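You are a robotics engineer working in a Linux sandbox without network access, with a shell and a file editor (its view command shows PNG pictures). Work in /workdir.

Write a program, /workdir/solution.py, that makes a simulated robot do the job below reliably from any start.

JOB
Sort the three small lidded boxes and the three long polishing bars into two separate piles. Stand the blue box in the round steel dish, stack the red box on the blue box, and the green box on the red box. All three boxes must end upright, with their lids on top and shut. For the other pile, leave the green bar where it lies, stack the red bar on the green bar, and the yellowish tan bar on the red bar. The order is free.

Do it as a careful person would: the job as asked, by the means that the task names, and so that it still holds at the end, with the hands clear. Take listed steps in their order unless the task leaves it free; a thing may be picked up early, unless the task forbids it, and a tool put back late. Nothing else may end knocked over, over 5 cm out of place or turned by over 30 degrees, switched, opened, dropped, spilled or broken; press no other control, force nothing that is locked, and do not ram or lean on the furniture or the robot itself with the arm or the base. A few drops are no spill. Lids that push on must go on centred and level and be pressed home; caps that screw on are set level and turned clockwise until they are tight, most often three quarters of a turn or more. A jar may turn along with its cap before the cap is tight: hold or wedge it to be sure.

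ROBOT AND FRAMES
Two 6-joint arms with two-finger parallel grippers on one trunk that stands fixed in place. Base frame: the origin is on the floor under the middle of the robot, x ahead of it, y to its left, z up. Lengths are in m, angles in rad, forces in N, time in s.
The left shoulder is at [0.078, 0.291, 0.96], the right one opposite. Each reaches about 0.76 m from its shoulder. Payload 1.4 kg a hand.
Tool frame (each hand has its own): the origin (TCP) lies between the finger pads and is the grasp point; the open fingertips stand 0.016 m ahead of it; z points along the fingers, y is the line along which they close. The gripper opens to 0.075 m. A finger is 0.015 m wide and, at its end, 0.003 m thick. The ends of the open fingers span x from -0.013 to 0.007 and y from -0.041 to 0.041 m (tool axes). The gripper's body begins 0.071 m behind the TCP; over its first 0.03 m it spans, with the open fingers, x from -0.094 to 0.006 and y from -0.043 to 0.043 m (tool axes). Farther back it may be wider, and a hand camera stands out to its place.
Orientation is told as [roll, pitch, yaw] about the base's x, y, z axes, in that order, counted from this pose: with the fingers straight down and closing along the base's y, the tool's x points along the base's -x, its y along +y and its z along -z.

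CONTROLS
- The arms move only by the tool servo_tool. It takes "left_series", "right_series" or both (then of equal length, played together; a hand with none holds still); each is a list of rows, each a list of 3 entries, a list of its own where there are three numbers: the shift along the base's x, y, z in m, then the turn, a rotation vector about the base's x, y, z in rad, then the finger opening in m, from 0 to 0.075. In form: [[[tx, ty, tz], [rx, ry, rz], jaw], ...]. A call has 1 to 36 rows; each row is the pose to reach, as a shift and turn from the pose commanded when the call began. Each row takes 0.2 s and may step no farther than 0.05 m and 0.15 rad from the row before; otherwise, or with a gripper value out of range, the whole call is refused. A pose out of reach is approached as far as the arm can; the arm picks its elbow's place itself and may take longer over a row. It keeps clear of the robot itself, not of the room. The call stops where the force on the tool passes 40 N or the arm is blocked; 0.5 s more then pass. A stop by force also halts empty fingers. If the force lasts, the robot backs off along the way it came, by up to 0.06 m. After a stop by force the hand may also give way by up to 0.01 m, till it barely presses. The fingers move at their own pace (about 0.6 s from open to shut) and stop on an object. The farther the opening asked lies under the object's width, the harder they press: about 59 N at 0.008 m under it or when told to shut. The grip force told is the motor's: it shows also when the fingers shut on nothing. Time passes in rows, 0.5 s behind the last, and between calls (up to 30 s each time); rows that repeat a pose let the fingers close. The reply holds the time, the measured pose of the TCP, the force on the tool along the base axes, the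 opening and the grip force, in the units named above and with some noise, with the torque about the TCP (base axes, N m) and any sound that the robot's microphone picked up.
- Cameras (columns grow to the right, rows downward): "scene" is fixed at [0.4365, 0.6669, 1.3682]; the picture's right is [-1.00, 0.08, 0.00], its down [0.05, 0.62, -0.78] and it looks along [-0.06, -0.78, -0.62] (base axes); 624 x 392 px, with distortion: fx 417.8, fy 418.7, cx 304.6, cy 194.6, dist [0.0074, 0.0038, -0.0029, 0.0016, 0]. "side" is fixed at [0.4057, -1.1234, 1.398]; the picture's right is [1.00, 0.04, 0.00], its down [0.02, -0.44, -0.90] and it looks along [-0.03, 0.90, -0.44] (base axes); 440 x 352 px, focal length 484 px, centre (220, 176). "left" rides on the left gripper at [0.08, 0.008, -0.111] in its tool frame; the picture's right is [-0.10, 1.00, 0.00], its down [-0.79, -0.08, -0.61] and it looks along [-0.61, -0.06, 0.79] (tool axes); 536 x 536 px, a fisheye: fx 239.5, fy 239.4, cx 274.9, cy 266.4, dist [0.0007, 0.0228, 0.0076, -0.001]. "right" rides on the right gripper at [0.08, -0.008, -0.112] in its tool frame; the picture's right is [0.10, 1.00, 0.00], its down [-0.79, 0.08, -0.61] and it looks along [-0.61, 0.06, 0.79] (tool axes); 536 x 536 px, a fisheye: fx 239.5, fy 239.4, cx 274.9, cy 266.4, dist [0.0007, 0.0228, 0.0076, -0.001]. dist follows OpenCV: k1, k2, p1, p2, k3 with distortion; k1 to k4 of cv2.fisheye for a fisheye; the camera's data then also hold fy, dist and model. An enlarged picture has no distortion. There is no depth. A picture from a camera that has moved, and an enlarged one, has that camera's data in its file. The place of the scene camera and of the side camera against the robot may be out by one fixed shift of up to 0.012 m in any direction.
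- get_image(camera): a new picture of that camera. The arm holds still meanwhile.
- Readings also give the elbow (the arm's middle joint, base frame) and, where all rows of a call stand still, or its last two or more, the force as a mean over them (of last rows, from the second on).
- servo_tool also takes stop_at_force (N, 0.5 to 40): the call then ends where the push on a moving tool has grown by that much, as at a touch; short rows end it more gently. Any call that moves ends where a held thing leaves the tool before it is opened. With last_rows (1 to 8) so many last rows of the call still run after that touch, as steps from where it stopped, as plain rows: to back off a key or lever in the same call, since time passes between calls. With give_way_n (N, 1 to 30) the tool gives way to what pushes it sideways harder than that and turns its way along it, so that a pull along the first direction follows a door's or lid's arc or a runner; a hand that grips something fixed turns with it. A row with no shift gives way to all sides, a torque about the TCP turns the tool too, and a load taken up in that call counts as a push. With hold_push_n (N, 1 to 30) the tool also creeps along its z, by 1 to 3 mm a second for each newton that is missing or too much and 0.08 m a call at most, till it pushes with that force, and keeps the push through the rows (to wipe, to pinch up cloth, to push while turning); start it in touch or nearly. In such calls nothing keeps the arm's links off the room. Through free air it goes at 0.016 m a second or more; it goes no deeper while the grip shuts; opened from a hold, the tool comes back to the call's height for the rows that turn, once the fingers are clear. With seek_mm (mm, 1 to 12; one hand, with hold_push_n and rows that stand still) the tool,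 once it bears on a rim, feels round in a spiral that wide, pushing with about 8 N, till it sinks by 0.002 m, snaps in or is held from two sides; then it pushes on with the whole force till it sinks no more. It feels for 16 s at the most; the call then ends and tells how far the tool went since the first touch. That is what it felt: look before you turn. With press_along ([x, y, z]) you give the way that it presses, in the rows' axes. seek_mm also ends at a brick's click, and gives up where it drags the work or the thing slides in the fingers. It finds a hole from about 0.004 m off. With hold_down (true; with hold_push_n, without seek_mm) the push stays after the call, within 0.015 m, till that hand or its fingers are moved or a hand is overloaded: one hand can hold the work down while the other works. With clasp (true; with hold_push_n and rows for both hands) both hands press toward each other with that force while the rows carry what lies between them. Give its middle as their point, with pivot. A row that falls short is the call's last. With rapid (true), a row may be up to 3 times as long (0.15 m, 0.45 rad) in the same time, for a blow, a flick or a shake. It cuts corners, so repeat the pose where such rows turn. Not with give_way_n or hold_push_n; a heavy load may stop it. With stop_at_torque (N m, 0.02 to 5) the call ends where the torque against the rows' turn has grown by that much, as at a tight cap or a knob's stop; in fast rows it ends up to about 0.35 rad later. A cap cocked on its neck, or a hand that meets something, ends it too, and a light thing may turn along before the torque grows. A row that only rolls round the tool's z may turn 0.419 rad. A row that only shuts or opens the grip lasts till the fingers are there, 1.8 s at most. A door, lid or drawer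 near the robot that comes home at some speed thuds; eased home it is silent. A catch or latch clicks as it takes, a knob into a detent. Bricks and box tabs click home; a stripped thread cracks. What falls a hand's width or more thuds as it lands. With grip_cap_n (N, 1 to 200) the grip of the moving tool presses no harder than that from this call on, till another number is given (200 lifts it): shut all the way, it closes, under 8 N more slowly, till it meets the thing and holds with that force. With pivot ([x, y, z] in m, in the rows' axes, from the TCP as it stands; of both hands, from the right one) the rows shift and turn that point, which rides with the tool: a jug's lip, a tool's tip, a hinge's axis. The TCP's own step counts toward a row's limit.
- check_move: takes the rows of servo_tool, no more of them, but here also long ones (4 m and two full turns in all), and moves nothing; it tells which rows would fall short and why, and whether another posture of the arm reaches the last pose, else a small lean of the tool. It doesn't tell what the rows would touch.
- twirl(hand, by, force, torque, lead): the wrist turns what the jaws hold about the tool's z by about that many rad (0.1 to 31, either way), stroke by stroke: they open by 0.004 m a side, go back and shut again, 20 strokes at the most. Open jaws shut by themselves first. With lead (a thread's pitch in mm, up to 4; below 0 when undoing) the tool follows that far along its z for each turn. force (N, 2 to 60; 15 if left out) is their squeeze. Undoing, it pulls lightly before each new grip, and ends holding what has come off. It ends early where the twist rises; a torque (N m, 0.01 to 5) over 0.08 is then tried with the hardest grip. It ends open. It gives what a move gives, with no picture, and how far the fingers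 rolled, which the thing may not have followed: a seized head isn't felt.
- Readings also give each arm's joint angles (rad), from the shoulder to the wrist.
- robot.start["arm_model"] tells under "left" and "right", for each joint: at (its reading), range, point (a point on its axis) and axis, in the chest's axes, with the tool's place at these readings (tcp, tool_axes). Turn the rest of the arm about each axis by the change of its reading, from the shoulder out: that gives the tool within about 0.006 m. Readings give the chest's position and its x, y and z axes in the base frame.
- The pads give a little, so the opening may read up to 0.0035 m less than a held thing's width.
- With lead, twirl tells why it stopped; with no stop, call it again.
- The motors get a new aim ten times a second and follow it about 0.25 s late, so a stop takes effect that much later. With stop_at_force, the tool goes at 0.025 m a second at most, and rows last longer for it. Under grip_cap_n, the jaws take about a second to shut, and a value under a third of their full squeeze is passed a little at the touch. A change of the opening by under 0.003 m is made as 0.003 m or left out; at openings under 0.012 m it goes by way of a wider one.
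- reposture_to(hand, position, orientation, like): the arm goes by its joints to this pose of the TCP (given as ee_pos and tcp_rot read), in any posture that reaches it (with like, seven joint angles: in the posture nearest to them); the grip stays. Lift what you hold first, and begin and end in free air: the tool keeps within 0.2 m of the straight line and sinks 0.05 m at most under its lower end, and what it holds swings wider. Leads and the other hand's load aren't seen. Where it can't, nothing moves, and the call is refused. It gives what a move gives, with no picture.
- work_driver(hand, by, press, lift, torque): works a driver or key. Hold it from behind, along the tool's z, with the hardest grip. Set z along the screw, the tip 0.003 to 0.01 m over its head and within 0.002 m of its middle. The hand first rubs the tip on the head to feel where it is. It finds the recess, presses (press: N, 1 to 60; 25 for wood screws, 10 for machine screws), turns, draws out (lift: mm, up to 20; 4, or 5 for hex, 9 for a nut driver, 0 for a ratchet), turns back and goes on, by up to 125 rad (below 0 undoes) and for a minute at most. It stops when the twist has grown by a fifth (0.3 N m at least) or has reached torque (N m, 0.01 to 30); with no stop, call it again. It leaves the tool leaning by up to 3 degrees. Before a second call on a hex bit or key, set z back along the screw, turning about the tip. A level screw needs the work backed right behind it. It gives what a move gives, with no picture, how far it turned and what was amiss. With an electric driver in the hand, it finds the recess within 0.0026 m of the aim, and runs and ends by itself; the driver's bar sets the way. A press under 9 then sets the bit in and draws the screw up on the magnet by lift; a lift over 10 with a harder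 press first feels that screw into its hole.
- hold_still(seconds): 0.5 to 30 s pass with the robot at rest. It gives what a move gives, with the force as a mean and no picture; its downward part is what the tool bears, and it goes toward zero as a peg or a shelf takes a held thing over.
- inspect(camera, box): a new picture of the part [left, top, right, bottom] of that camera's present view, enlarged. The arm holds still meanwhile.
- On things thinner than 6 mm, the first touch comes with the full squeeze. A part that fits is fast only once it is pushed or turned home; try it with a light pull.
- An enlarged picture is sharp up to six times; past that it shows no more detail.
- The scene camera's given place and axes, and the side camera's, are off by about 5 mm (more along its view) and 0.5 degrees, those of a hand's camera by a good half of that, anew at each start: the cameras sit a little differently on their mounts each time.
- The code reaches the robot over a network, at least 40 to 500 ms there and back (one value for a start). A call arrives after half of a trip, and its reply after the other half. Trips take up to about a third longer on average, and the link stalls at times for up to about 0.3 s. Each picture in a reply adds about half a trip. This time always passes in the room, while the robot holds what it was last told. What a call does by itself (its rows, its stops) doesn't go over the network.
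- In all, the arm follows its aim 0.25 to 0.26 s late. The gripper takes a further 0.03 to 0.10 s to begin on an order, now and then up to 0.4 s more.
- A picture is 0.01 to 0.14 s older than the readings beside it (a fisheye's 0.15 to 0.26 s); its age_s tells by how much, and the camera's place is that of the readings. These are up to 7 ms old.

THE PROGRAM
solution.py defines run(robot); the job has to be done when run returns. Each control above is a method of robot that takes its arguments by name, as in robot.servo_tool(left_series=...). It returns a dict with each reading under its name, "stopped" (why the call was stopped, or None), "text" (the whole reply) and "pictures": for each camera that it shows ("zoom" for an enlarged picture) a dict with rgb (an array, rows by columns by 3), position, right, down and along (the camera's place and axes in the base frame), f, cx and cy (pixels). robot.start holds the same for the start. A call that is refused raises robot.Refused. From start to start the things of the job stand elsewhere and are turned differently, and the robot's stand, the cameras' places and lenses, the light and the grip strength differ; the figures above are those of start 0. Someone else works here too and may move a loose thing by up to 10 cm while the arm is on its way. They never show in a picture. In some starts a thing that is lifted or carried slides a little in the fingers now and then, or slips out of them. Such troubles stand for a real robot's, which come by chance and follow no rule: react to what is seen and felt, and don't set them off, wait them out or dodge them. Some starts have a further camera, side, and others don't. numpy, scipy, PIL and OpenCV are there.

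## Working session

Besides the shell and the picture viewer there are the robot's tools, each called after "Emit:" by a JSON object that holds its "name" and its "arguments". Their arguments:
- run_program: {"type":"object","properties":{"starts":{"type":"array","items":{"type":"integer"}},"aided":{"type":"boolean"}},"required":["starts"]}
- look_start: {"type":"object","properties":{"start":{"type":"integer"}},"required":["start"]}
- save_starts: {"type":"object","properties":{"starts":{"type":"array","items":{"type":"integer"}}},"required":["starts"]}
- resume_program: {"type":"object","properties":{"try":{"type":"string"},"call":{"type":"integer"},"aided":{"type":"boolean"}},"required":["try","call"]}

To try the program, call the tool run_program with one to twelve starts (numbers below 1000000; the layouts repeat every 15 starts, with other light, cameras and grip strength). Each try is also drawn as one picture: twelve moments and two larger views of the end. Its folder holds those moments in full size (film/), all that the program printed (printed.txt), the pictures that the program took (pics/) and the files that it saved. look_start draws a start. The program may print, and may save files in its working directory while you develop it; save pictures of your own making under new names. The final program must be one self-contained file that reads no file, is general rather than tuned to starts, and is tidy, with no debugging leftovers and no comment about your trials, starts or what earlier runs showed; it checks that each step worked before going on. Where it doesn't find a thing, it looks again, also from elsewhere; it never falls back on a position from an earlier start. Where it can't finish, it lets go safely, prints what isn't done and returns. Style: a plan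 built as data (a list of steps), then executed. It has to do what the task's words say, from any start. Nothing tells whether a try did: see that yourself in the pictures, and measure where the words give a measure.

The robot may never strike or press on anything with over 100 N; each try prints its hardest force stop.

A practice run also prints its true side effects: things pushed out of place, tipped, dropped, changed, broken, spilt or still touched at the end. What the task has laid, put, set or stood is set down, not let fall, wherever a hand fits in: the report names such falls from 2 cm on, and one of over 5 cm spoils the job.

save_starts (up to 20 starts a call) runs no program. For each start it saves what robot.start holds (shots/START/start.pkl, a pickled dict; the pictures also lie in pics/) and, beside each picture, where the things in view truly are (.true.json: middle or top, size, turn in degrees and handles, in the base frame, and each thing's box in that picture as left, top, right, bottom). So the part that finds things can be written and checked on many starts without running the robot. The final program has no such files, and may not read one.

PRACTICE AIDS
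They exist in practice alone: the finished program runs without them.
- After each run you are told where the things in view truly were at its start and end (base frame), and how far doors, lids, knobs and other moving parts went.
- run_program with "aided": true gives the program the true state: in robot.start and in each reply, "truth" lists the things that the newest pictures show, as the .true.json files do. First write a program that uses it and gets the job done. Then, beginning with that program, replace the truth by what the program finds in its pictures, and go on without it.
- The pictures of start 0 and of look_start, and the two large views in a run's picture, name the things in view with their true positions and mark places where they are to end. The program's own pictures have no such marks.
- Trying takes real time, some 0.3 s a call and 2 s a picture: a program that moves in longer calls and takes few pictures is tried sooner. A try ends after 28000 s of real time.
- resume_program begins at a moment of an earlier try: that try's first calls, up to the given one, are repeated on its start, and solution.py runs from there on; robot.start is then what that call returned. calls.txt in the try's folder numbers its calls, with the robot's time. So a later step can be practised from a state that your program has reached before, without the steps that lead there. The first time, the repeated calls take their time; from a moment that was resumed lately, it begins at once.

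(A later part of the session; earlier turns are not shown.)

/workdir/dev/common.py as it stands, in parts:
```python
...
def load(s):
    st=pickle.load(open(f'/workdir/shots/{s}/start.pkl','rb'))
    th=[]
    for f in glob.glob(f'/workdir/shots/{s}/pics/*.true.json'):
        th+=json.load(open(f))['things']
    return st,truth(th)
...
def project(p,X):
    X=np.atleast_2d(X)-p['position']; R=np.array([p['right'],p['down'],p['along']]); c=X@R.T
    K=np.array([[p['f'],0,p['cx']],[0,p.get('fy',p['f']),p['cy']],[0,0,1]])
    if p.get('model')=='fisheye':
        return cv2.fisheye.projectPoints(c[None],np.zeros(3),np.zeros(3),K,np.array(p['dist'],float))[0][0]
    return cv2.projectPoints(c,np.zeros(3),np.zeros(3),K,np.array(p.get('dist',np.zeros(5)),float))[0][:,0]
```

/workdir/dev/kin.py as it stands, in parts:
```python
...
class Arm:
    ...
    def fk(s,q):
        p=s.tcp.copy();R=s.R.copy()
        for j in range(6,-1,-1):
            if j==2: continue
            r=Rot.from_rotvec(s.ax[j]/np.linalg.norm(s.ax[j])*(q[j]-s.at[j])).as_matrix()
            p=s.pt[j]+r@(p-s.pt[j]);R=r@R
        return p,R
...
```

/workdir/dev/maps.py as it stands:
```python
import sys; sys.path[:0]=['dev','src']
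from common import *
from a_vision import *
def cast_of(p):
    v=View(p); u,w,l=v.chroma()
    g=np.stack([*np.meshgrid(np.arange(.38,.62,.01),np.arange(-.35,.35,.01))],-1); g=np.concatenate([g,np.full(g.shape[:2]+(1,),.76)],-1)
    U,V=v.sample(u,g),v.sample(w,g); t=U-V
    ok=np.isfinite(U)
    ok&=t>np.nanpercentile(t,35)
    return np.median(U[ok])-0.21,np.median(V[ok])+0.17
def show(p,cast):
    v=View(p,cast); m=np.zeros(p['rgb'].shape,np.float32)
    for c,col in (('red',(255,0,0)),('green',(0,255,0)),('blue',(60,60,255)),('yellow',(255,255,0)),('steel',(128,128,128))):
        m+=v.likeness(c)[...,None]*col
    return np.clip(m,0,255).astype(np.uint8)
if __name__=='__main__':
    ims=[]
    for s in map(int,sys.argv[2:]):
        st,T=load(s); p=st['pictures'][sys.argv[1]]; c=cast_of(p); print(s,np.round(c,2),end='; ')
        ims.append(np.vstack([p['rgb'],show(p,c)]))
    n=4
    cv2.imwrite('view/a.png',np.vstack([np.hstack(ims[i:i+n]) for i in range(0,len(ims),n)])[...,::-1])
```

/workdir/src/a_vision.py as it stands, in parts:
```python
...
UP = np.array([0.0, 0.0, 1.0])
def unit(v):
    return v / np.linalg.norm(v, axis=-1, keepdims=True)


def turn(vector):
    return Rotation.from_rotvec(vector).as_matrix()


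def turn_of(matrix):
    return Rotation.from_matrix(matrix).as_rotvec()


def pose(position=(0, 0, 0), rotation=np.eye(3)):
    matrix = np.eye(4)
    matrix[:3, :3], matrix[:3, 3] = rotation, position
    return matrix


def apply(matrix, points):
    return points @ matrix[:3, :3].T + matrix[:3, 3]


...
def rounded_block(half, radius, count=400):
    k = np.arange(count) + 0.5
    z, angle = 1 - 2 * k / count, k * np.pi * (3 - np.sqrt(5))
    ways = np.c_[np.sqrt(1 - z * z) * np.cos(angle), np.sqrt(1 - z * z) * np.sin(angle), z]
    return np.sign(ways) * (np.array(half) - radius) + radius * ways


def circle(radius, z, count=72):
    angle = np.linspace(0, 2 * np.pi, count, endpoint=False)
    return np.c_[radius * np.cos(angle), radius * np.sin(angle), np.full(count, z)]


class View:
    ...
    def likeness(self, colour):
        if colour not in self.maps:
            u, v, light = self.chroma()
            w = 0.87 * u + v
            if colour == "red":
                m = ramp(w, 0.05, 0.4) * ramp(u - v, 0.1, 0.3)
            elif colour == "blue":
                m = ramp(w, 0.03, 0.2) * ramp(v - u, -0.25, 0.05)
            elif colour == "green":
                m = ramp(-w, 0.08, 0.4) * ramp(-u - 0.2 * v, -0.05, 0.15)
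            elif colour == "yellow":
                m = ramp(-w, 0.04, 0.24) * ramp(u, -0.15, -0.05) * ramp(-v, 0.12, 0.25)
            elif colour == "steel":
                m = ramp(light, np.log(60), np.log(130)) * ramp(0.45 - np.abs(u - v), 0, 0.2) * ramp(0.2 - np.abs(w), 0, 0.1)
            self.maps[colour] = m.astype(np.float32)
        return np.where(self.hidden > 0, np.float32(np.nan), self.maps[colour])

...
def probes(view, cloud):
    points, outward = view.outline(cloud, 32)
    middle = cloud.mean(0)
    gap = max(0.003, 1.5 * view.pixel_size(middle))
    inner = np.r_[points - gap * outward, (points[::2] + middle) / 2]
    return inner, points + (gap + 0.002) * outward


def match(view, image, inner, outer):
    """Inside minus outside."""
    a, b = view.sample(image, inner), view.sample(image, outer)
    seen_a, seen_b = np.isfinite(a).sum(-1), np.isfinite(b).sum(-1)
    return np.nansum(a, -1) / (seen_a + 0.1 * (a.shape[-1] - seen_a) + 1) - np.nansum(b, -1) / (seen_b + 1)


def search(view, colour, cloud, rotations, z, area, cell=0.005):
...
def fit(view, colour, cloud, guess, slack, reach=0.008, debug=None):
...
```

View /workdir/view/a.png

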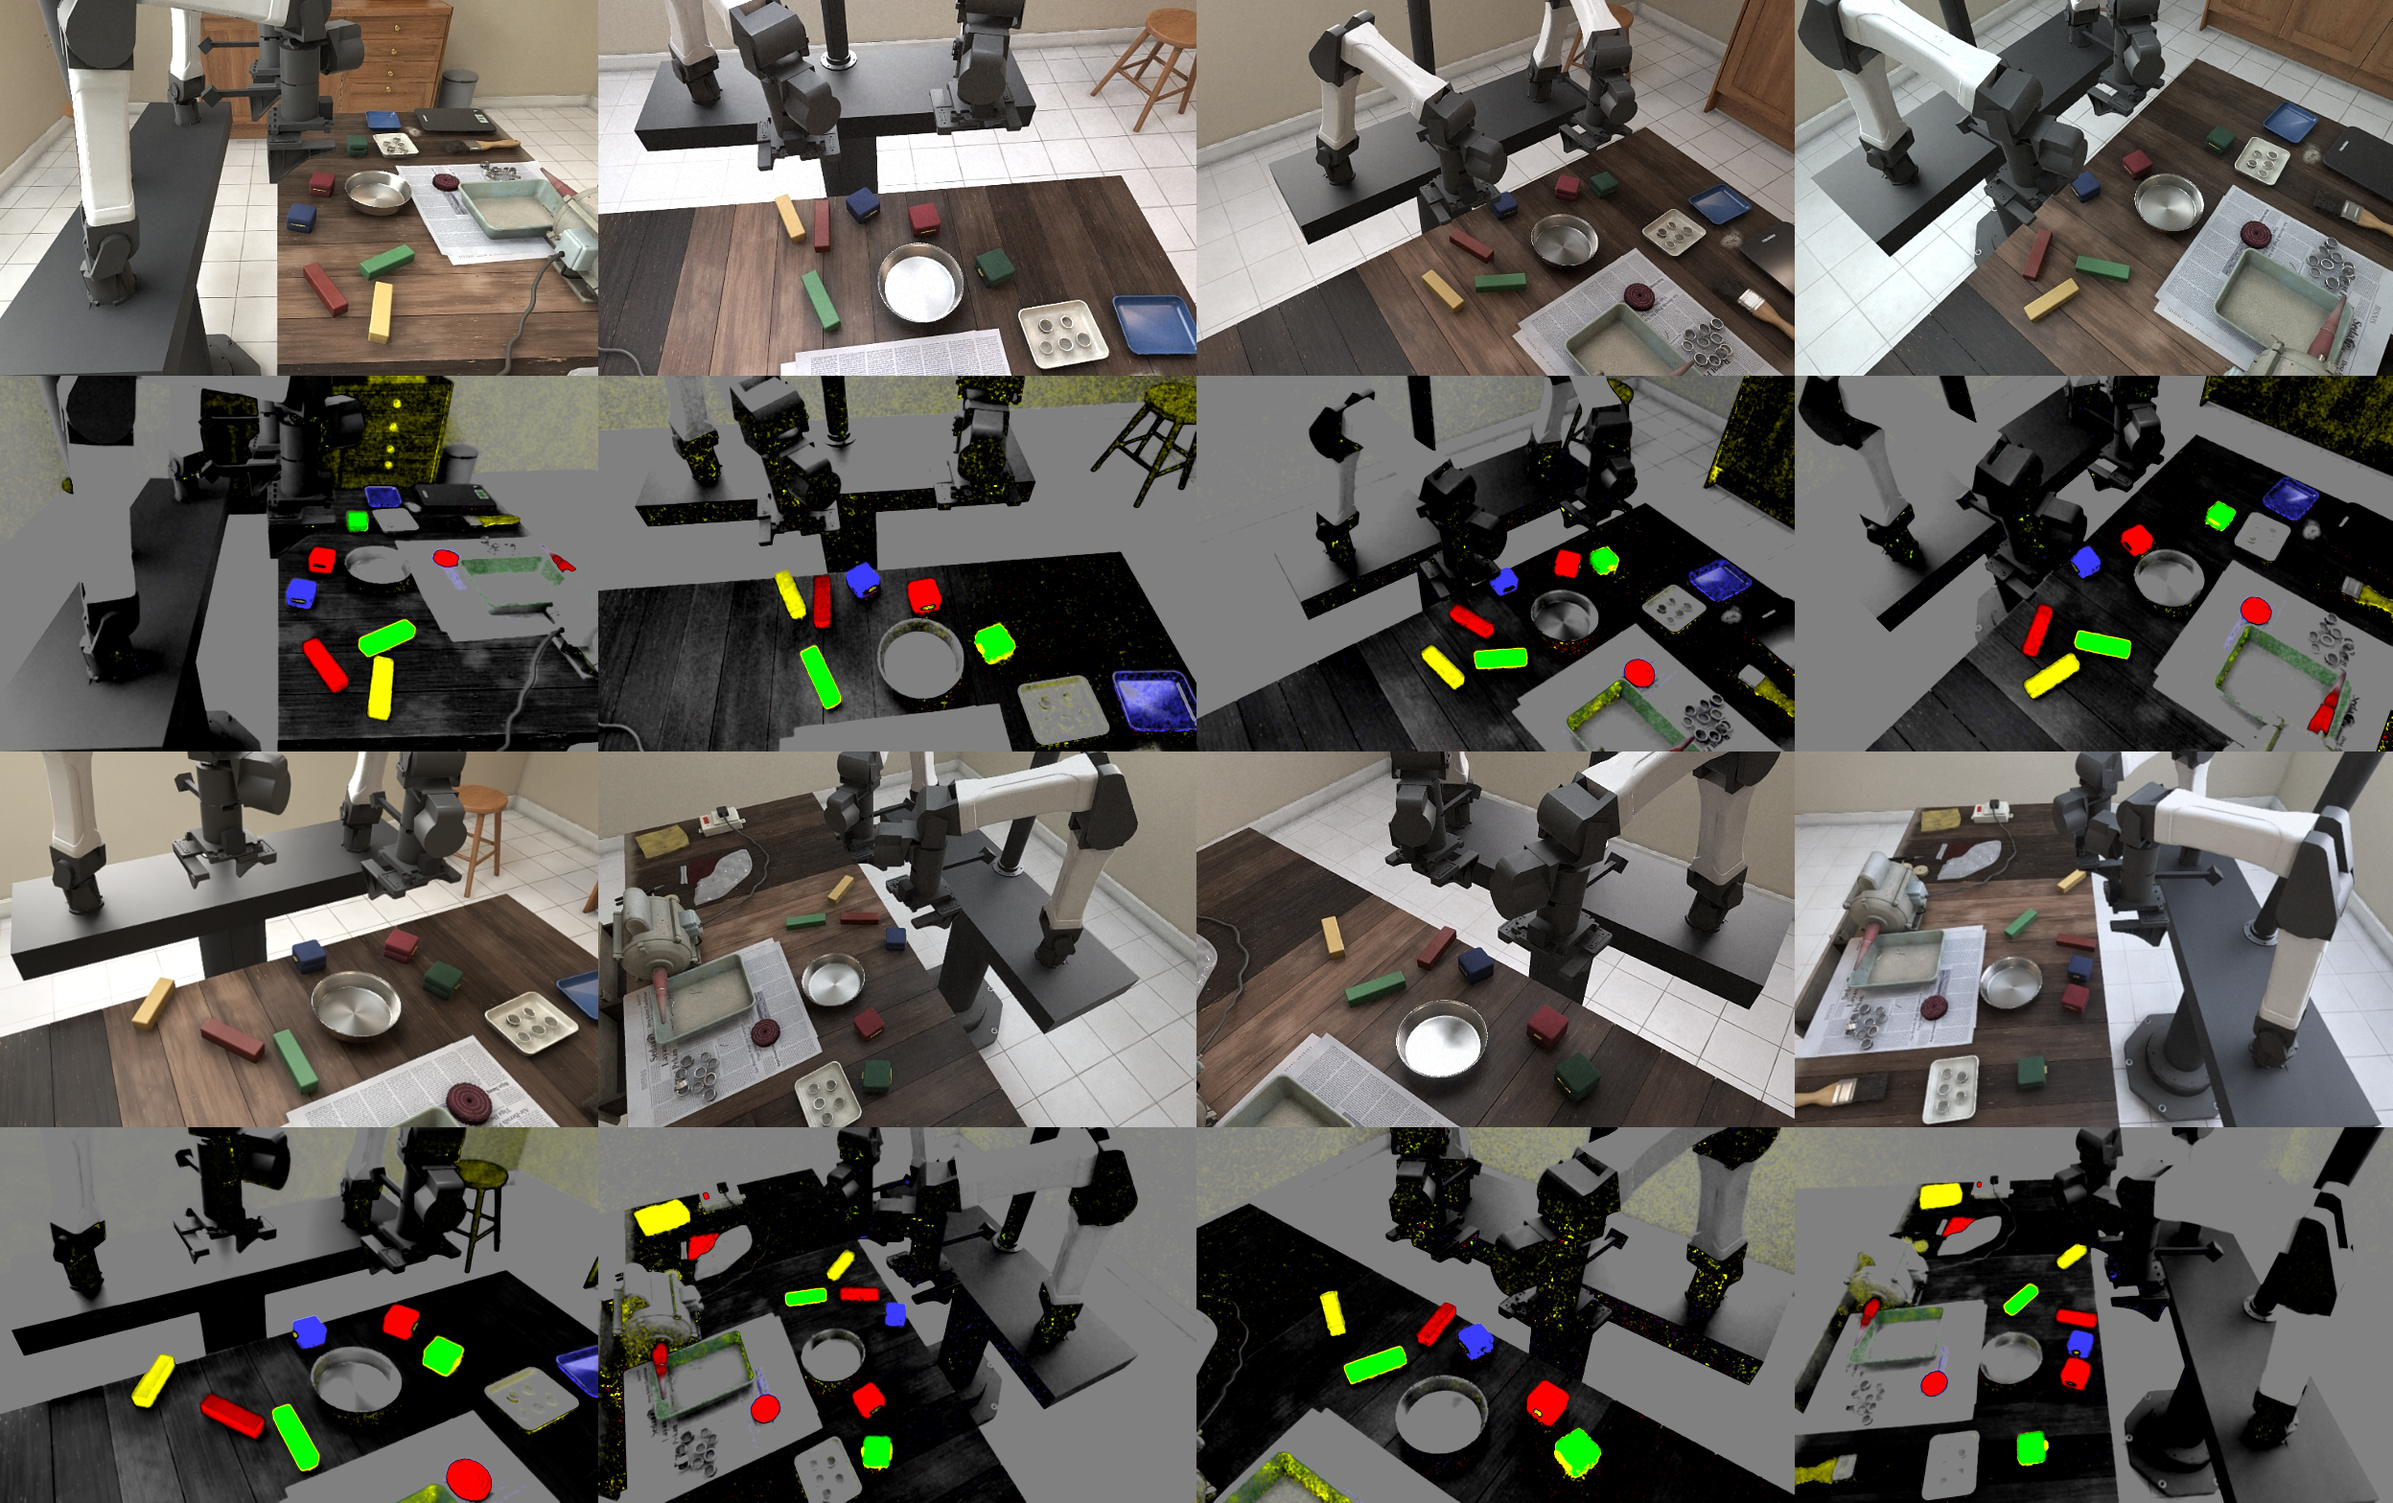

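```bash
cd /workdir; sed -i 's/m = ramp(-w, 0.04, 0.24) \* ramp(u, -0.15, -0.05) \* ramp(-v, 0.12, 0.25)/m = ramp(-w, 0.04, 0.24) * ramp(u, -0.12, -0.02) * ramp(-v, 0.12, 0.25) * ramp(light, 3.6, 4.1)/' src/a_vision.py
cat > dev/evalsearch.py <<'E'
import sys,time; sys.path[:0]=['dev','src']
from common import *
from a_vision import *
from maps import cast_of
SH={'box':rounded_block((.027,.027,.021),.005),'bar':rounded_block((.055,.015,.012),.002),'ish':circle(.074,.021)}
Z={'box':.781,'bar':.772,'ish':.781}
RO={'box':[turn(UP*a) for a in np.radians(np.arange(0,90,15))],'bar':[turn(UP*a) for a in np.radians(np.arange(0,180,10))],'ish':[np.eye(3)]}
cam=sys.argv[1]; res={}
t0=time.time()
for s in range(60):
    st,T=load(s); p=st['pictures'][cam]; v=View(p,cast_of(p))
    for n,(c,yaw,_) in T.items():
        k=n[-3:]; col={'tan':'yellow','dish':'steel'}.get(n.split()[0],n.split()[0])
        F=search(v,col,SH[k],RO[k],Z[k],(0.2,0.8,-0.55,0.5),0.005 if k!='ish' else 0.008)
        out=[]
        for sc,g in F[:4]:
            P,q,seen=fit(v,col,SH[k],g,[.01,.01,1e-4,1e-4,1e-4,.2])
            m=match(v,v.likeness(col),*[x[None] for x in probes(v,apply(P,SH[k]))])[0]
            out.append((m*q,m,q,P))
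        out.sort(key=lambda o:-o[0])
        if not out: print(s,n,'none'); continue
        _,m,q,P=out[0]; e=P[:3,3]-c; per={'box':90,'bar':180,'ish':1e-3}[k]
        ey=(np.degrees(np.arctan2(P[1,0],P[0,0])-yaw)+per/2)%per-per/2
        sec=max([o[0] for o in out if np.linalg.norm(o[3][:3,3]-c)>0.04],default=0)
        res.setdefault(n,[]).append((*e[:2]*1000,ey,m,q,sec))
        if np.linalg.norm(e)>0.025 or abs(ey)>8 or m*q<0.4 or m*q-sec<0.15: print(s,n,(e*1000).round(),round(ey,1),'m %.2f q %.2f second %.2f'%(m,q,sec))
np.set_printoptions(precision=2,suppress=True)
for n,r in res.items():
    r=np.array(r); print(n,'med',np.median(r,0),'mad',1.48*np.median(np.abs(r-np.median(r,0)),0))
print(time.time()-t0)
E
python3 dev/evalsearch.py scene
```

```text
0 dish [ -8. -21.   0.] 0.0 m 0.51 q 0.48 second 0.24
0 blue box [ -9. -25.  -0.] -1.6 m 0.88 q 0.96 second 0.00
0 red bar [ -9. -27.  -0.] -2.1 m 0.89 q 0.95 second 0.28
0 green bar [ -4. -33.   0.] -0.1 m 0.98 q 1.00 second 0.00
0 tan bar [-11. -36.  -0.] -3.0 m 0.73 q 0.60 second 0.06
1 dish [-1.  0.  0.] -0.0 m 0.61 q 0.41 second 0.07
2 dish [-3.  1.  0.] -0.0 m 0.63 q 0.62 second 0.17
3 dish [4. 4. 0.] -0.0 m 0.63 q 0.54 second 0.18
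4 dish [-13.  -3.   0.] 0.0 m 0.44 q 0.40 second 0.11
6 dish [-14.   1.   0.] 0.0 m 0.60 q 0.42 second 0.11
6 blue box [-19.   7.  -0.] -0.5 m 0.71 q 0.53 second 0.00
7 dish [132. 231.  -0.] 0.0 m 0.43 q 0.23 second 0.10
7 green box [-2. -3. -0.] -10.9 m 0.78 q 0.75 second 0.13
8 dish [ 118. -472.   -0.] -0.0 m 0.55 q 0.42 second 0.23
9 dish [-7. -9.  0.] -0.0 m 0.55 q 0.56 second 0.21
9 tan bar [-11. -24.   0.] -2.3 m 0.87 q 0.97 second 0.31
12 dish [-11.   7.   0.] 0.0 m 0.49 q 0.42 second 0.10
13 dish [-17.  -4.   0.] 0.0 m 0.66 q 0.57 second 0.16
14 dish [ 5. -2.  0.] -0.0 m 0.65 q 0.59 second 0.11
15 dish [-3.  6.  0.] 0.0 m 0.62 q 0.46 second 0.10
16 dish [ 8. -7.  0.] -0.0 m 0.52 q 0.48 second 0.10
17 dish [ 9. 19.  0.] -0.0 m 0.68 q 0.57 second 0.13
18 dish [-2. 13.  0.] 0.0 m 0.57 q 0.46 second 0.12
19 dish [-11.   7.   0.] 0.0 m 0.58 q 0.48 second 0.11
20 dish [2. 1. 0.] -0.0 m 0.52 q 0.46 second 0.17
21 dish [ 6. 13.  0.] -0.0 m 0.60 q 0.55 second 0.11
22 dish [-9.  4.  0.] -0.0 m 0.64 q 0.62 second 0.13
23 dish [-2. -1.  0.] 0.0 m 0.51 q 0.44 second 0.11
24 dish [-8. -5.  0.] -0.0 m 0.50 q 0.40 second 0.08
26 dish [ -8. -16.   0.] 0.0 m 0.47 q 0.43 second 0.08
26 red bar [-14. -24.  -0.] 1.5 m 0.92 q 1.00 second 0.06
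26 green bar [-11. -26.   0.] 0.3 m 0.98 q 1.00 second 0.21
26 tan bar [-14. -29.   0.] 0.3 m 0.84 q 0.95 second 0.19
28 dish [3. 6. 0.] -0.0 m 0.50 q 0.49 second 0.10
30 dish [7. 4. 0.] -0.0 m 0.64 q 0.57 second 0.20
31 blue box [-5.  6. -0.] 3.9 m 0.69 q 0.47 second 0.00
31 green box [-7.  7. -0.] 9.5 m 0.75 q 0.53 second 0.09
32 dish [ 129. -528.    0.] 0.0 m 0.56 q 0.40 second 0.23
32 blue box [ -8. -27.  -0.] -0.4 m 0.89 q 1.00 second 0.02
32 red bar [ -7. -39.  -0.] -2.3 m 0.83 q 0.98 second 0.20
32 green bar [ -3. -36.   0.] 0.2 m 0.98 q 0.96 second 0.12
32 tan bar [ -7. -54.   0.] -2.6 m 0.80 q 0.65 second 0.52
33 dish [ -4. -17.   0.] 0.0 m 0.51 q 0.47 second 0.11
33 tan bar [ -9. -24.   0.] 0.4 m 0.86 q 0.57 second 0.18
34 green box [-9. 15.  0.] -3.7 m 0.61 q 0.52 second 0.13
35 dish [  3. -18.   0.] -0.0 m 0.53 q 0.47 second 0.21
36 blue box [-1. -9. -0.] -1.3 m 0.63 q 0.49 second 0.00
37 green box [10.  1. -0.] 8.5 m 0.75 q 0.63 second 0.09
38 dish [1. 2. 0.] -0.0 m 0.58 q 0.51 second 0.26
39 dish [-8. -1.  0.] 0.0 m 0.41 q 0.47 second 0.12
40 dish [ 4. -1.  0.] -0.0 m 0.58 q 0.53 second 0.08
40 red bar [-10.  -5.   0.] -11.0 m 0.41 q 0.33 second 0.06
41 dish [9. 0. 0.] 0.0 m 0.58 q 0.44 second 0.19
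42 dish [-11.  -4.   0.] -0.0 m 0.52 q 0.45 second 0.12
44 dish [-16.  12.   0.] 0.0 m 0.49 q 0.43 second 0.11
46 dish [-2. 19.  0.] 0.0 m 0.64 q 0.57 second 0.13
47 dish [-3. -1.  0.] 0.0 m 0.42 q 0.42 second 0.15
48 dish [5. 4. 0.] -0.0 m 0.48 q 0.42 second 0.09
49 dish [ -2. -14.   0.] 0.0 m 0.40 q 0.42 second 0.16
50 dish [1. 6. 0.] 0.0 m 0.60 q 0.54 second 0.12
51 blue box [ 3.  7. -0.] -0.2 m 0.69 q 0.51 second 0.02
53 dish [ 2. -6.  0.] -0.0 m 0.61 q 0.54 second 0.23
54 dish [-18.   6.   0.] -0.0 m 0.47 q 0.33 second 0.13
55 dish [19. 16.  0.] -0.0 m 0.46 q 0.34 second 0.07
56 dish [-15.  -7.   0.] 0.0 m 0.51 q 0.48 second 0.14
56 red bar [-24.  -9.  -0.] 1.2 m 0.80 q 0.96 second 0.09
56 tan bar [-24.  -9.   0.] -0.2 m 0.87 q 0.99 second 0.05
57 dish [-6. -1.  0.] -0.0 m 0.54 q 0.52 second 0.24
57 green box [-7.  3. -0.] 16.1 m 0.73 q 0.67 second 0.13
58 dish [-263. -134.   -0.] 0.0 m 0.49 q 0.35 second 0.17
dish med [-2.13 -0.53  0.    0.58  0.5   0.12] mad [8.98 8.82 0.   0.11 0.11 0.04]
blue box med [-5.06 -0.52 -0.39  0.79  0.74  0.  ] mad [8.05 5.54 2.31 0.09 0.14 0.  ]
red box med [-3.26 -0.58 -0.14  0.92  0.93  0.21] mad [7.77 5.8  1.24 0.04 0.08 0.07]
red bar med [-6.17 -2.45 -0.39  0.8   0.95  0.15] mad [8.84 7.51 0.92 0.07 0.04 0.06]
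green bar med [-3.55 -2.18 -0.14  0.98  1.    0.12] mad [6.58 6.02 0.66 0.   0.   0.09]
tan bar med [-5.32 -4.14 -0.25  0.9   0.95  0.01] mad [7.93 7.5  0.84 0.05 0.07 0.01]
green box med [-2.86  1.84  0.27  0.84  0.77  0.11] mad [6.68 6.62 2.98 0.07 0.14 0.04]
40.14743638038635
```

```bash
cd /workdir; cat > src/b_kin.py <<'E'


# ---------------------------------------------------------------- the arm and the hand

FINGERS_DOWN = np.diag([-1.0, 1.0, -1.0])


class Kinematics:
    """Closed-form joint angles of one arm, from the model that the robot gives of it."""

    def __init__(self, model, chest):
        points, axes = np.array(model["point"]) + chest, np.array(model["axis"])
        tool = np.array(model["tool_axes"]).T
        self.foot = points[0]
        self.limits = np.delete(model["range"], 2, 0)
        wrist = points[6] + axes[6] * ((points[5] - points[6]) @ axes[6])
        self.wrist_in_tool = tool.T @ (wrist - np.array(model["tcp"]) - chest)
        radial = np.cross(axes[1], UP)
        shoulder, elbow, knuckle, centre = ((p - self.foot) @ radial + 1j * p[2] for p in (*points[[1, 3, 4]], wrist))
        self.shoulder, self.upper, self.fore = shoulder, abs(elbow - shoulder), abs(knuckle - elbow)
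        self.wrist_link = (knuckle - centre) / (axes[5] @ radial + 1j * axes[5][2])
        self.signs = np.sign([axes[0][2], 1, 1, 1, axes[5] @ radial, axes[6] @ tool[:, 2]])
        at_start = self._angles(pose(np.array(model["tcp"]) + chest, tool)[None])[0][0]
        self.zero = np.delete(model["at"], 2) - self.signs * at_start

    def _angles(self, poses):
        x_tool, z_tool = poses[:, :3, 0], poses[:, :3, 2]
        wrist = poses[:, :3, 3] + poses[:, :3, :3] @ self.wrist_in_tool
        plan = (wrist[:, 0] - self.foot[0]) + 1j * (wrist[:, 1] - self.foot[1])
        radial = unit(np.c_[plan.real, plan.imag, np.zeros(len(plan))])
        across = np.cross(UP, radial)
        axis = unit(np.cross(z_tool, across))
        heading = np.sum(axis * radial, 1) + 1j * axis[:, 2]
        span = np.abs(plan) + 1j * wrist[:, 2] + self.wrist_link * heading - self.shoulder
        length = np.abs(span)
        rise = np.arccos(np.clip((length ** 2 + self.upper ** 2 - self.fore ** 2) / (2 * length * self.upper), -1, 1))
        upper = np.angle(span) + rise
        fore = np.angle(span - self.upper * np.exp(1j * upper))
        roll = np.arctan2(np.sum(np.cross(x_tool, axis) * z_tool, 1), -np.sum(x_tool * axis, 1))
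        sway = np.arcsin(np.clip(np.sum(z_tool * across, 1), -1, 1))
        angles = np.c_[np.angle(plan), -upper, upper - fore, fore - np.angle(heading), sway, roll]
        return angles, self.upper + self.fore - length

    def joints(self, poses):
        angles, spare = self._angles(poses)
        return self.zero + self.signs * angles, spare

    def margin(self, poses):
        """How far each pose is from the joints' ends and from full stretch, in rad; below 0 is out of reach."""
        joints, spare = self.joints(poses)
        return np.minimum(np.minimum(joints - self.limits[:, 0], self.limits[:, 1] - joints).min(1), 8 * spare)
E
cat > dev/t_kin.py <<'E'
import sys; sys.path[:0]=['dev','src']
from kin import *
exec(open('src/a_vision.py').read()+open('src/b_kin.py').read())
rng=np.random.default_rng(0)
for h in ('left','right'):
    A=Arm(st['arm_model'][h],np.array(st['chest position'])); K=Kinematics(st['arm_model'][h],np.array(st['chest position']))
    Q=A.at+rng.uniform(-.6,.6,(300,7))*[1,1,0,1,1,1,2]
    P=np.array([pose(*A.fk(q)) for q in Q])
    print(h,np.abs(K.joints(P)[0]-np.delete(Q,2,1)).max(0).round(3),K.wrist_in_tool.round(4),K.upper+K.fore)
from common import *
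def back(p,uv,z):
    K=np.array([[p['f'],0,p['cx']],[0,p['fy'],p['cy']],[0,0,1]])
    n=cv2.undistortPoints(np.array([[uv]],float),K,np.array(p['dist']))[0,0]
    d=n[0]*p['right']+n[1]*p['down']+p['along']; return (p['position']+d*(z-p['position'][2])/d[2]).round(3)
p=load(12)[0]['pictures']['scene']; print([back(p,uv,.919) for uv in ((61,135),(490,98),(80,77))],back(p,(68,160),.87))
p=load(15)[0]['pictures']['scene']; print([back(p,uv,.919) for uv in ((69,136),(495,94),(86,73))],back(p,(75,161),.87))
p=load(9)[0]['pictures']['scene']; print([back(p,uv,.919) for uv in ((521,356),(618,288),(258,92))],back(p,(513,370),.87))
E
python3 dev/t_kin.py
```

```text
left [0. 0. 0. 0. 0. 0.] [-0.044   0.     -0.1663] 0.5162318959385499
right [0.    0.478 1.17  0.692 0.    0.   ] [-0.044   0.     -0.1663] 0.5162527840244617
[array([ 0.239, -0.399,  0.919]), array([0.24 , 0.385, 0.919]), array([ 0.016, -0.401,  0.919])] [ 0.243 -0.4    0.87 ]
[array([ 0.239, -0.408,  0.919]), array([0.239, 0.388, 0.919]), array([ 0.016, -0.407,  0.919])] [ 0.247 -0.41   0.87 ]
[array([0.216, 0.447, 0.919]), array([0.008, 0.451, 0.919]), array([ 0.179, -0.38 ,  0.919])] [0.206 0.446 0.87 ]
```

```bash
cd /workdir; cat > dev/t_plate.py <<'E'
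import sys; sys.path[:0]=['dev','src']
from common import *
from scipy.optimize import least_squares
def tri(obs):
    f=lambda X:np.concatenate([project(load(s)[0]['pictures']['scene'],X)[0]-uv for s,uv in obs])
    r=least_squares(f,[.2,0,.9]); return r.x.round(3),np.abs(r.fun).max().round(1)
print('front right top',tri([(12,(61,135)),(15,(69,136)),(4,(37,136)),(5,(70,224)),(3,(113,304)),(7,(114,240)),(14,(33,259)),(10,(40,299))]))
print('front right bottom',tri([(12,(68,160)),(15,(75,161)),(4,(51,157)),(5,(85,242)),(3,(126,332)),(7,(120,254)),(14,(40,274)),(10,(47,312))]))
print('front left top',tri([(12,(490,98)),(15,(495,94)),(9,(521,356)),(1,(578,260)),(8,(537,316)),(13,(537,338)),(4,(456,110))]))
E
python3 dev/t_plate.py
```

```text
front right top (array([ 0.164, -0.431,  0.865]), np.float64(8.2))
front right bottom (array([ 0.163, -0.436,  0.808]), np.float64(4.4))
front left top (array([0.158, 0.436, 0.863]), np.float64(6.7))
```

```bash
cd /workdir; python3 - <<'E'
s=open('src/b_kin.py').read()
s=s.replace("""        self.zero = np.delete(model["at"], 2) - self.signs * at_start
""","""        self.rest, self.rest_tool = np.delete(model["at"], 2), pose(np.array(model["tcp"]) + chest, tool)
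        self.hinges = list(zip(np.delete(points, 2, 0), unit(np.delete(axes, 2, 0))))
        self.zero = self.rest - self.signs * at_start

    def tool_at(self, joints):
        result = np.eye(4)
        for (point, axis), angle in zip(self.hinges, joints - self.rest):
            rotation = turn(axis * angle)
            result = result @ pose(point - rotation @ point, rotation)
        return result @ self.rest_tool
""")
open('src/b_kin.py','w').write(s)
E
cat > solution.py <<'E'
E
cat src/a_vision.py src/b_kin.py > solution.py; cat >> solution.py <<'E'

import pickle
F=np.array([5,14,7,5,6,5])*1e-3
def run(robot):
    st=robot.start; LOG=[]
    for h,sg in (('left',1),('right',-1)):
        K=Kinematics(st['arm_model'][h],np.array(st['chest position']))
        S={'r':st,'lag':np.zeros(6)}
        def read(): r=S['r']; return pose(r[h+'_ee_pos'],Rotation.from_euler('xyz',r[h+'_tcp_rot']).as_matrix()@FINGERS_DOWN)
        def move(G,step,gain=8,extra=1,tag=''):
            A=read(); d=G[:3,3]-A[:3,3]; rv=turn_of(G[:3,:3]@A[:3,:3].T)
            n=int(max(np.ceil(np.linalg.norm(d)/step),np.ceil(np.linalg.norm(rv)/(3.5*step)),2))
            path=np.array([pose(A[:3,3]+d*t,turn(rv*t)@A[:3,:3]) for t in np.linspace(0,1,n+1)])
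            q=K.joints(path)[0]; lag=S['lag'].copy(); T0=K.tool_at(q[0]+lag); rows=[]
            for k in range(1,n+1):
                lag=np.clip(lag+gain*(q[k]-q[k-1]),np.minimum(-F,lag),np.maximum(F,lag))
                T=K.tool_at(q[k]+lag); rows.append([list(T[:3,3]-T0[:3,3]),list(turn_of(T[:3,:3]@T0[:3,:3].T)),0.075])
            S['r']=robot.servo_tool(**{h+'_series':rows+[rows[-1]]*extra})
            qm=K.joints(read()[None])[0][0]
            LOG.append((h,tag,q[0],q[-1],qm,S['lag'],q[-1]+lag-qm,G[:3,3]-A[:3,3],read()[:3,3]-G[:3,3]))
            S['lag']=q[-1]+lag-qm
        def ori(y,p): return turn(UP*y*sg)@turn([0,-p,0])@FINGERS_DOWN
        rng=np.random.default_rng(1)
        for base,R in (([0.42,0.2,0.9],ori(0.3,0.3)),([0.55,0.08,0.89],ori(-0.4,0.6)),([0.33,0.1,0.9],ori(0.8,0.1))):
            base=np.array(base)*[1,sg,1]
            move(pose(base,R),0.02,tag='far')
            for k in range(6):
                G=pose(base+rng.normal(0,0.007,3),turn(rng.normal(0,0.02,3))@R)
                for j in range(3): move(G,0.005,tag=f'c{j}')
        move(pose([0.25,0.35*sg,0.95],ori(0,0)),0.02,tag='far')
    pickle.dump(LOG,open('log.pkl','wb'))
E
cat > dev/fric2.py <<'E'
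import pickle,sys,numpy as np
np.set_printoptions(precision=1,suppress=True,linewidth=200)
for d in sys.argv[1:]:
    L=pickle.load(open(d+'/log.pkl','rb'))
    for h in ('left','right'):
        for tag in ('far','c0','c1','c2'):
            E=np.array([l[-1] for l in L if l[1]==tag and l[0]==h])*1000
            print(d[-8:],h,tag,'rms',np.sqrt((E**2).mean(0)),'max',np.abs(E).max(0))
        M=[l for l in L if l[0]==h]
        for j in range(6):
            up=[l[6][j]*1000 for l in M if l[4][j]-l[2][j]>0.004]; dn=[l[6][j]*1000 for l in M if l[4][j]-l[2][j]<-0.004]
            print('  j%d +%.0f(%.0f) %.0f(%.0f)'%(j,np.mean(up),np.std(up),np.mean(dn),np.std(dn)),end='')
        print()
E
```

```text
(no output)
```

Emit:
{"name": "run_program", "arguments": {"starts": [3,20]}}

```text
start 3: the program crashed; ended at 104 s after 68 calls; force stops 0; side effects: none; picture: runs/007_start3/film.png
truly, at the start (base frame, m): ring box middle [0.351, -0.023, 0.77], turned -112.0 degrees; steel parts dish middle [0.525, 0.04, 0.781], turned -94.0 degrees; ring box middle [0.392, 0.164, 0.77], turned 86.0 degrees; blue ring box lid middle [0.351, -0.023, 0.791], turned to -0.0 degrees (shut 0.0, open 95.0); ring box middle [0.445, 0.251, 0.77], turned -109.0 degrees; red ring box lid middle [0.392, 0.164, 0.791], turned to -0.0 degrees (shut 0.0, open 95.0); red rouge bar middle [0.354, -0.12, 0.772], turned 100.0 degrees; green compound bar middle [0.505, -0.142, 0.772], turned 63.0 degrees; new tan compound bar middle [0.461, -0.314, 0.772], turned -31.0 degrees; green ring box lid middle [0.445, 0.251, 0.791], turned to -0.0 degrees (shut 0.0, open 95.0); mid-size patterned cast silver ring middle [0.62, 0.278, 0.77], turned 174.0 degrees; small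 cast silver signet ring middle [0.616, 0.316, 0.768], turned -119.0 degrees; casting dish middle [0.635, 0.3, 0.769], turned 94.0 degrees; small narrow plain cast silver ring middle [0.654, 0.268, 0.768], turned -27.0 degrees; mid-size cast silver signet ring middle [0.653, 0.301, 0.769], turned 40.0 degrees; large wide plain cast silver ring middle [0.648, 0.333, 0.769], turned 107.0 degrees
truly, at the end (base frame, m): ring box middle [0.351, -0.023, 0.77], turned -112.0 degrees; steel parts dish middle [0.525, 0.04, 0.781], turned -94.0 degrees; ring box middle [0.392, 0.164, 0.77], turned 86.0 degrees; blue ring box lid middle [0.351, -0.023, 0.791], turned to -0.0 degrees (shut 0.0, open 95.0); ring box middle [0.445, 0.251, 0.77], turned -109.0 degrees; red ring box lid middle [0.392, 0.164, 0.791], turned to -0.0 degrees (shut 0.0, open 95.0); red rouge bar middle [0.354, -0.12, 0.772], turned 100.0 degrees; green compound bar middle [0.505, -0.142, 0.772], turned 63.0 degrees; new tan compound bar middle [0.461, -0.314, 0.772], turned -31.0 degrees; green ring box lid middle [0.445, 0.251, 0.791], turned to -0.0 degrees (shut 0.0, open 95.0); motor cord middle [0.642, -0.462, 0.782]; small cast silver signet ring middle [0.616, 0.316, 0.768], turned -119.0 degrees; mid-size patterned cast silver ring middle [0.62, 0.278, 0.77], turned 174.0 degrees; casting dish middle [0.635, 0.3, 0.769], turned 94.0 degrees; large wide plain cast silver ring middle [0.648, 0.333, 0.769], turned 107.0 degrees; dish for sanded rings middle [0.635, 0.465, 0.769], turned 85.0 degrees
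truly, parts that move: blue ring box lid turns from 0 (shut) to 95 (open) degrees: -0 at the start, -0 to -0 on the way, -0 at the end; red ring box lid turns from 0 (shut) to 95 (open) degrees: -0 at the start, -0 to -0 on the way, -0 at the end; green ring box lid turns from 0 (shut) to 95 (open) degrees: -0 at the start, -0 to -0 on the way, -0 at the end
Traceback (most recent call last):
  File "solution.py", line 279, in run
    for j in range(3): move(G,0.005,tag=f'c{j}')
                       ~~~~^^^^^^^^^^^^^^^^^^^^^
  File "solution.py", line 268, in move
    S['r']=robot.servo_tool(**{h+'_series':rows+[rows[-1]]*extra})
           ~~~~~~~~~~~~~~~~^^^^^^^^^^^^^^^^^^^^^^^^^^^^^^^^^^^^^^^
Refused: row 1 steps farther than a row can; nothing moved

start 20: the program crashed; ended at 142 s after 78 calls; force stops 0; side effects: none; picture: runs/007_start20/film.png
truly, at the start (base frame, m): ring box middle [0.379, 0.008, 0.77], turned -111.0 degrees; steel parts dish middle [0.559, 0.042, 0.781], turned -90.0 degrees; ring box middle [0.416, 0.13, 0.77], turned -48.0 degrees; blue ring box lid middle [0.379, 0.008, 0.791], turned to -0.0 degrees (shut 0.0, open 95.0); ring box middle [0.558, 0.195, 0.77], turned 19.0 degrees; red ring box lid middle [0.416, 0.13, 0.791], turned to -0.0 degrees (shut 0.0, open 95.0); red rouge bar middle [0.421, -0.121, 0.772], turned -51.0 degrees; green compound bar middle [0.55, -0.194, 0.772], turned 102.0 degrees; new tan compound bar middle [0.422, -0.297, 0.772], turned 31.0 degrees; green ring box lid middle [0.558, 0.195, 0.791], turned to -0.0 degrees (shut 0.0, open 95.0); mid-size patterned cast silver ring middle [0.67, 0.278, 0.77], turned 174.0 degrees
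truly, at the end (base frame, m): ring box middle [0.379, 0.008, 0.77], turned -111.0 degrees; steel parts dish middle [0.559, 0.042, 0.781], turned -90.0 degrees; ring box middle [0.416, 0.13, 0.77], turned -48.0 degrees; blue ring box lid middle [0.379, 0.008, 0.791], turned to -0.0 degrees (shut 0.0, open 95.0); ring box middle [0.558, 0.195, 0.77], turned 19.0 degrees; red ring box lid middle [0.416, 0.13, 0.791], turned to -0.0 degrees (shut 0.0, open 95.0); red rouge bar middle [0.421, -0.121, 0.772], turned -51.0 degrees; green compound bar middle [0.55, -0.194, 0.772], turned 102.0 degrees; new tan compound bar middle [0.422, -0.297, 0.772], turned 31.0 degrees; motor cord middle [0.691, -0.462, 0.782]; green ring box lid middle [0.558, 0.195, 0.791], turned to -0.0 degrees (shut 0.0, open 95.0); plastic bag middle [0.762, -0.472, 0.766]; dust tray middle [0.871, -0.029, 0.783], turned 93.0 degrees; red polishing mop middle [0.765, 0.106, 0.769], turned 90.0 degrees; wire scrap middle [0.895, -0.078, 0.765], turned 90.0 degrees; lower newspaper sheet middle [0.858, 0.01, 0.76], its own corners [[1.055, -0.141, 0.76], [1.031, 0.188, 0.76], [0.662, 0.161, 0.761], [0.686, -0.169, 0.761]], 100% lying open
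truly, parts that move: blue ring box lid turns from 0 (shut) to 95 (open) degrees: -0 at the start, -0 to -0 on the way, -0 at the end; red ring box lid turns from 0 (shut) to 95 (open) degrees: -0 at the start, -0 to -0 on the way, -0 at the end; green ring box lid turns from 0 (shut) to 95 (open) degrees: -0 at the start, -0 to -0 on the way, -0 at the end
Traceback (most recent call last):
  File "solution.py", line 276, in run
    move(pose(base,R),0.02,tag='far')
    ~~~~^^^^^^^^^^^^^^^^^^^^^^^^^^^^^
  File "solution.py", line 268, in move
    S['r']=robot.servo_tool(**{h+'_series':rows+[rows[-1]]*extra})
           ~~~~~~~~~~~~~~~~^^^^^^^^^^^^^^^^^^^^^^^^^^^^^^^^^^^^^^^
Refused: row 1 steps farther than a row can; nothing moved
```

```bash
cd /workdir; tail -14 runs/007_start3/calls.txt | tr '\n' ';'; python3 - <<'E'
s=open('solution.py').read()
s=s.replace("def run(robot):\n    st=robot.start; LOG=[]","LOG=[]\ndef run(robot):\n    try: run2(robot)\n    except Exception as e: print(e)\n    pickle.dump(LOG,open('log.pkl','wb'))\ndef run2(robot):\n    st=robot.start")
s=s.replace("            S['lag']=q[-1]+lag-qm\n","            S['lag']=q[-1]+lag-qm\n            LOG[-1]+=(S['r']['text'],)\n            LOG[-1]=LOG[-1][:-2]+(LOG[-1][-1],LOG[-1][-2])\n")
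open('solution.py','w').write(s)
E
```

```text
54 75.0 s servo_tool;55 76.7 s servo_tool;56 77.9 s servo_tool;57 79.1 s servo_tool;58 82.8 s servo_tool;59 85.2 s servo_tool;60 87.8 s servo_tool;61 89.3 s servo_tool;62 91.7 s servo_tool;63 94.9 s servo_tool;64 96.7 s servo_tool;65 99.2 s servo_tool;66 102.4 s servo_tool;67 104.2 s servo_tool;
```

Emit:
{"name": "run_program", "arguments": {"starts": [3], "aided": true}}

```text
start 3: the program ran to its end; ended at 96 s after 65 calls; force stops 0; side effects: none; picture: runs/008_start3/film.png
truly, at the start (base frame, m): ring box middle [0.351, -0.023, 0.77], turned -112.0 degrees; steel parts dish middle [0.525, 0.04, 0.781], turned -94.0 degrees; ring box middle [0.392, 0.164, 0.77], turned 86.0 degrees; blue ring box lid middle [0.351, -0.023, 0.791], turned to -0.0 degrees (shut 0.0, open 95.0); ring box middle [0.445, 0.251, 0.77], turned -109.0 degrees; red ring box lid middle [0.392, 0.164, 0.791], turned to -0.0 degrees (shut 0.0, open 95.0); red rouge bar middle [0.354, -0.12, 0.772], turned 100.0 degrees; green compound bar middle [0.505, -0.142, 0.772], turned 63.0 degrees; new tan compound bar middle [0.461, -0.314, 0.772], turned -31.0 degrees; green ring box lid middle [0.445, 0.251, 0.791], turned to -0.0 degrees (shut 0.0, open 95.0); mid-size patterned cast silver ring middle [0.62, 0.278, 0.77], turned 174.0 degrees; small cast silver signet ring middle [0.616, 0.316, 0.768], turned -119.0 degrees; casting dish middle [0.635, 0.3, 0.769], turned 94.0 degrees; small narrow plain cast silver ring middle [0.654, 0.268, 0.768], turned -27.0 degrees; mid-size cast silver signet ring middle [0.653, 0.301, 0.769], turned 40.0 degrees; large wide plain cast silver ring middle [0.648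, 0.333, 0.769], turned 107.0 degrees
truly, at the end (base frame, m): ring box middle [0.351, -0.023, 0.77], turned -112.0 degrees; steel parts dish middle [0.525, 0.04, 0.781], turned -94.0 degrees; ring box middle [0.392, 0.164, 0.77], turned 86.0 degrees; blue ring box lid middle [0.351, -0.023, 0.791], turned to -0.0 degrees (shut 0.0, open 95.0); ring box middle [0.445, 0.251, 0.77], turned -109.0 degrees; red ring box lid middle [0.392, 0.164, 0.791], turned to -0.0 degrees (shut 0.0, open 95.0); red rouge bar middle [0.354, -0.12, 0.772], turned 100.0 degrees; green compound bar middle [0.505, -0.142, 0.772], turned 63.0 degrees; new tan compound bar middle [0.461, -0.314, 0.772], turned -31.0 degrees; green ring box lid middle [0.445, 0.251, 0.791], turned to -0.0 degrees (shut 0.0, open 95.0); motor cord middle [0.642, -0.462, 0.782]; small cast silver signet ring middle [0.616, 0.316, 0.768], turned -119.0 degrees; mid-size patterned cast silver ring middle [0.62, 0.278, 0.77], turned 174.0 degrees; casting dish middle [0.635, 0.3, 0.769], turned 94.0 degrees; large wide plain cast silver ring middle [0.648, 0.333, 0.769], turned 107.0 degrees; dish for sanded rings middle [0.635, 0.465, 0.769], turned 85.0 degrees
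truly, parts that move: blue ring box lid turns from 0 (shut) to 95 (open) degrees: -0 at the start, -0 to -0 on the way, -0 at the end; red ring box lid turns from 0 (shut) to 95 (open) degrees: -0 at the start, -0 to -0 on the way, -0 at the end; green ring box lid turns from 0 (shut) to 95 (open) degrees: -0 at the start, -0 to -0 on the way, -0 at the end
row 1 steps farther than a row can; nothing moved
```

```bash
cd /workdir; python3 - <<'E'
import pickle,numpy as np
np.set_printoptions(precision=0,suppress=True,linewidth=200)
L=pickle.load(open('runs/008_start3/log.pkl','rb'))
for l in L[-8:]: print(l[0],l[1],'dq',(l[3]-l[2])*1000,'moved',(l[4]-l[2])*1000,'lag',l[6]*1000,'err',l[-1]*1000)
print([x for x in L[-1][-2].split('\n') if 'joint' in x or 'short' in x or 'stop' in x], L[-1][4].round(3)*1000)
for h in ('left',):
        for tag in ('far','c0','c1','c2'):
            E=np.array([l[-1] for l in L if l[1]==tag and l[0]==h])*1000
            print(h,tag,'rms',np.sqrt((E**2).mean(0))*10,'max',np.abs(E).max(0)*10)
        M=[l for l in L if l[0]==h]
        for j in range(6):
            up=[l[6][j]*1000 for l in M if l[4][j]-l[2][j]>0.004]; dn=[l[6][j]*1000 for l in M if l[4][j]-l[2][j]<-0.004]
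            print('  j%d +%.0f(%.0f) %.0f(%.0f)'%(j,np.mean(up),np.std(up),np.mean(dn),np.std(dn)),end='')
E
```

```text
left c2 dq [ 5. -3.  4. -4.  2. 10.] moved [ 10.  -7.  11. -10.   6.  13.] lag [  0. -10.   0.   1.   2.   1.] err [-1. -1. -1.]
left far dq [ -772.  -379.   255.   163.  -116. -1539.] moved [ -776.  -384.   252.   166.  -119. -1540.] lag [-1. -9. -4.  2. -3. -4.] err [0. 0. 1.]
right far dq [-297.  159. -116. -292.  159.  -12.] moved [-299.  285. -394. -137.  160.  -11.] lag [  -3. -113.  271. -161.    4.   -3.] err [44. 11.  8.]
right c0 dq [  24. -112.  241. -107.   21.    8.] moved [  25.  -52.  219. -138.   24.   11.] lag [   4. -173.  293. -130.    2.    2.] err [  5.   1. -18.]
right c1 dq [ -1. -60.  23.  30.  -4.  -3.] moved [  -1. -114.  147.   84.   -8.   -2.] lag [  -0. -119.  169.  -49.   -2.   -6.] err [-33. -10.  -2.]
right c2 dq [   1.   54. -125.  -54.    4.   -1.] moved [   1.  185. -425.   75.    7.   -5.] lag [   5. -118.  293. -178.    4.   -2.] err [49. 15. 10.]
right c0 dq [ -12. -160.  349. -177.  -30.   -3.] moved [ -12.  -79.  316. -215.  -30.   -3.] lag [  -5. -198.  326. -140.   -6.   -4.] err [  7.   2. -23.]
right c1 dq [  0. -80.  33.  38.  -0.   1.] moved [   1. -133.  176.   83.   -5.    1.] lag [  -2. -145.  183.  -40.   -1.   -0.] err [-38. -10.  -6.]
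['left_joint angles: [-0.215, -0.122, 0.0, 2.051, 1.206, 1.567, -0.211]', 'right_joint angles: [0.293, 0.298, 0.0, 1.796, 0.927, 1.723, 0.562]', "right joints allow a turn about the tool's z of: [1.396, -2.793]"] [ 292.  431. 1622.  969. 1723.  562.]
left far rms [10.  6. 12.] max [13. 10. 14.]
left c0 rms [ 7.  9. 13.] max [15. 19. 21.]
left c1 rms [ 9. 14. 19.] max [21. 34. 53.]
left c2 rms [11.  9. 13.] max [29. 15. 27.]
  j0 +2(2) -3(2)  j1 +11(3) -12(2)  j2 +2(5) -10(4)  j3 +6(4) -2(5)  j4 +5(4) -5(3)  j5 +4(3) -3(3)
```

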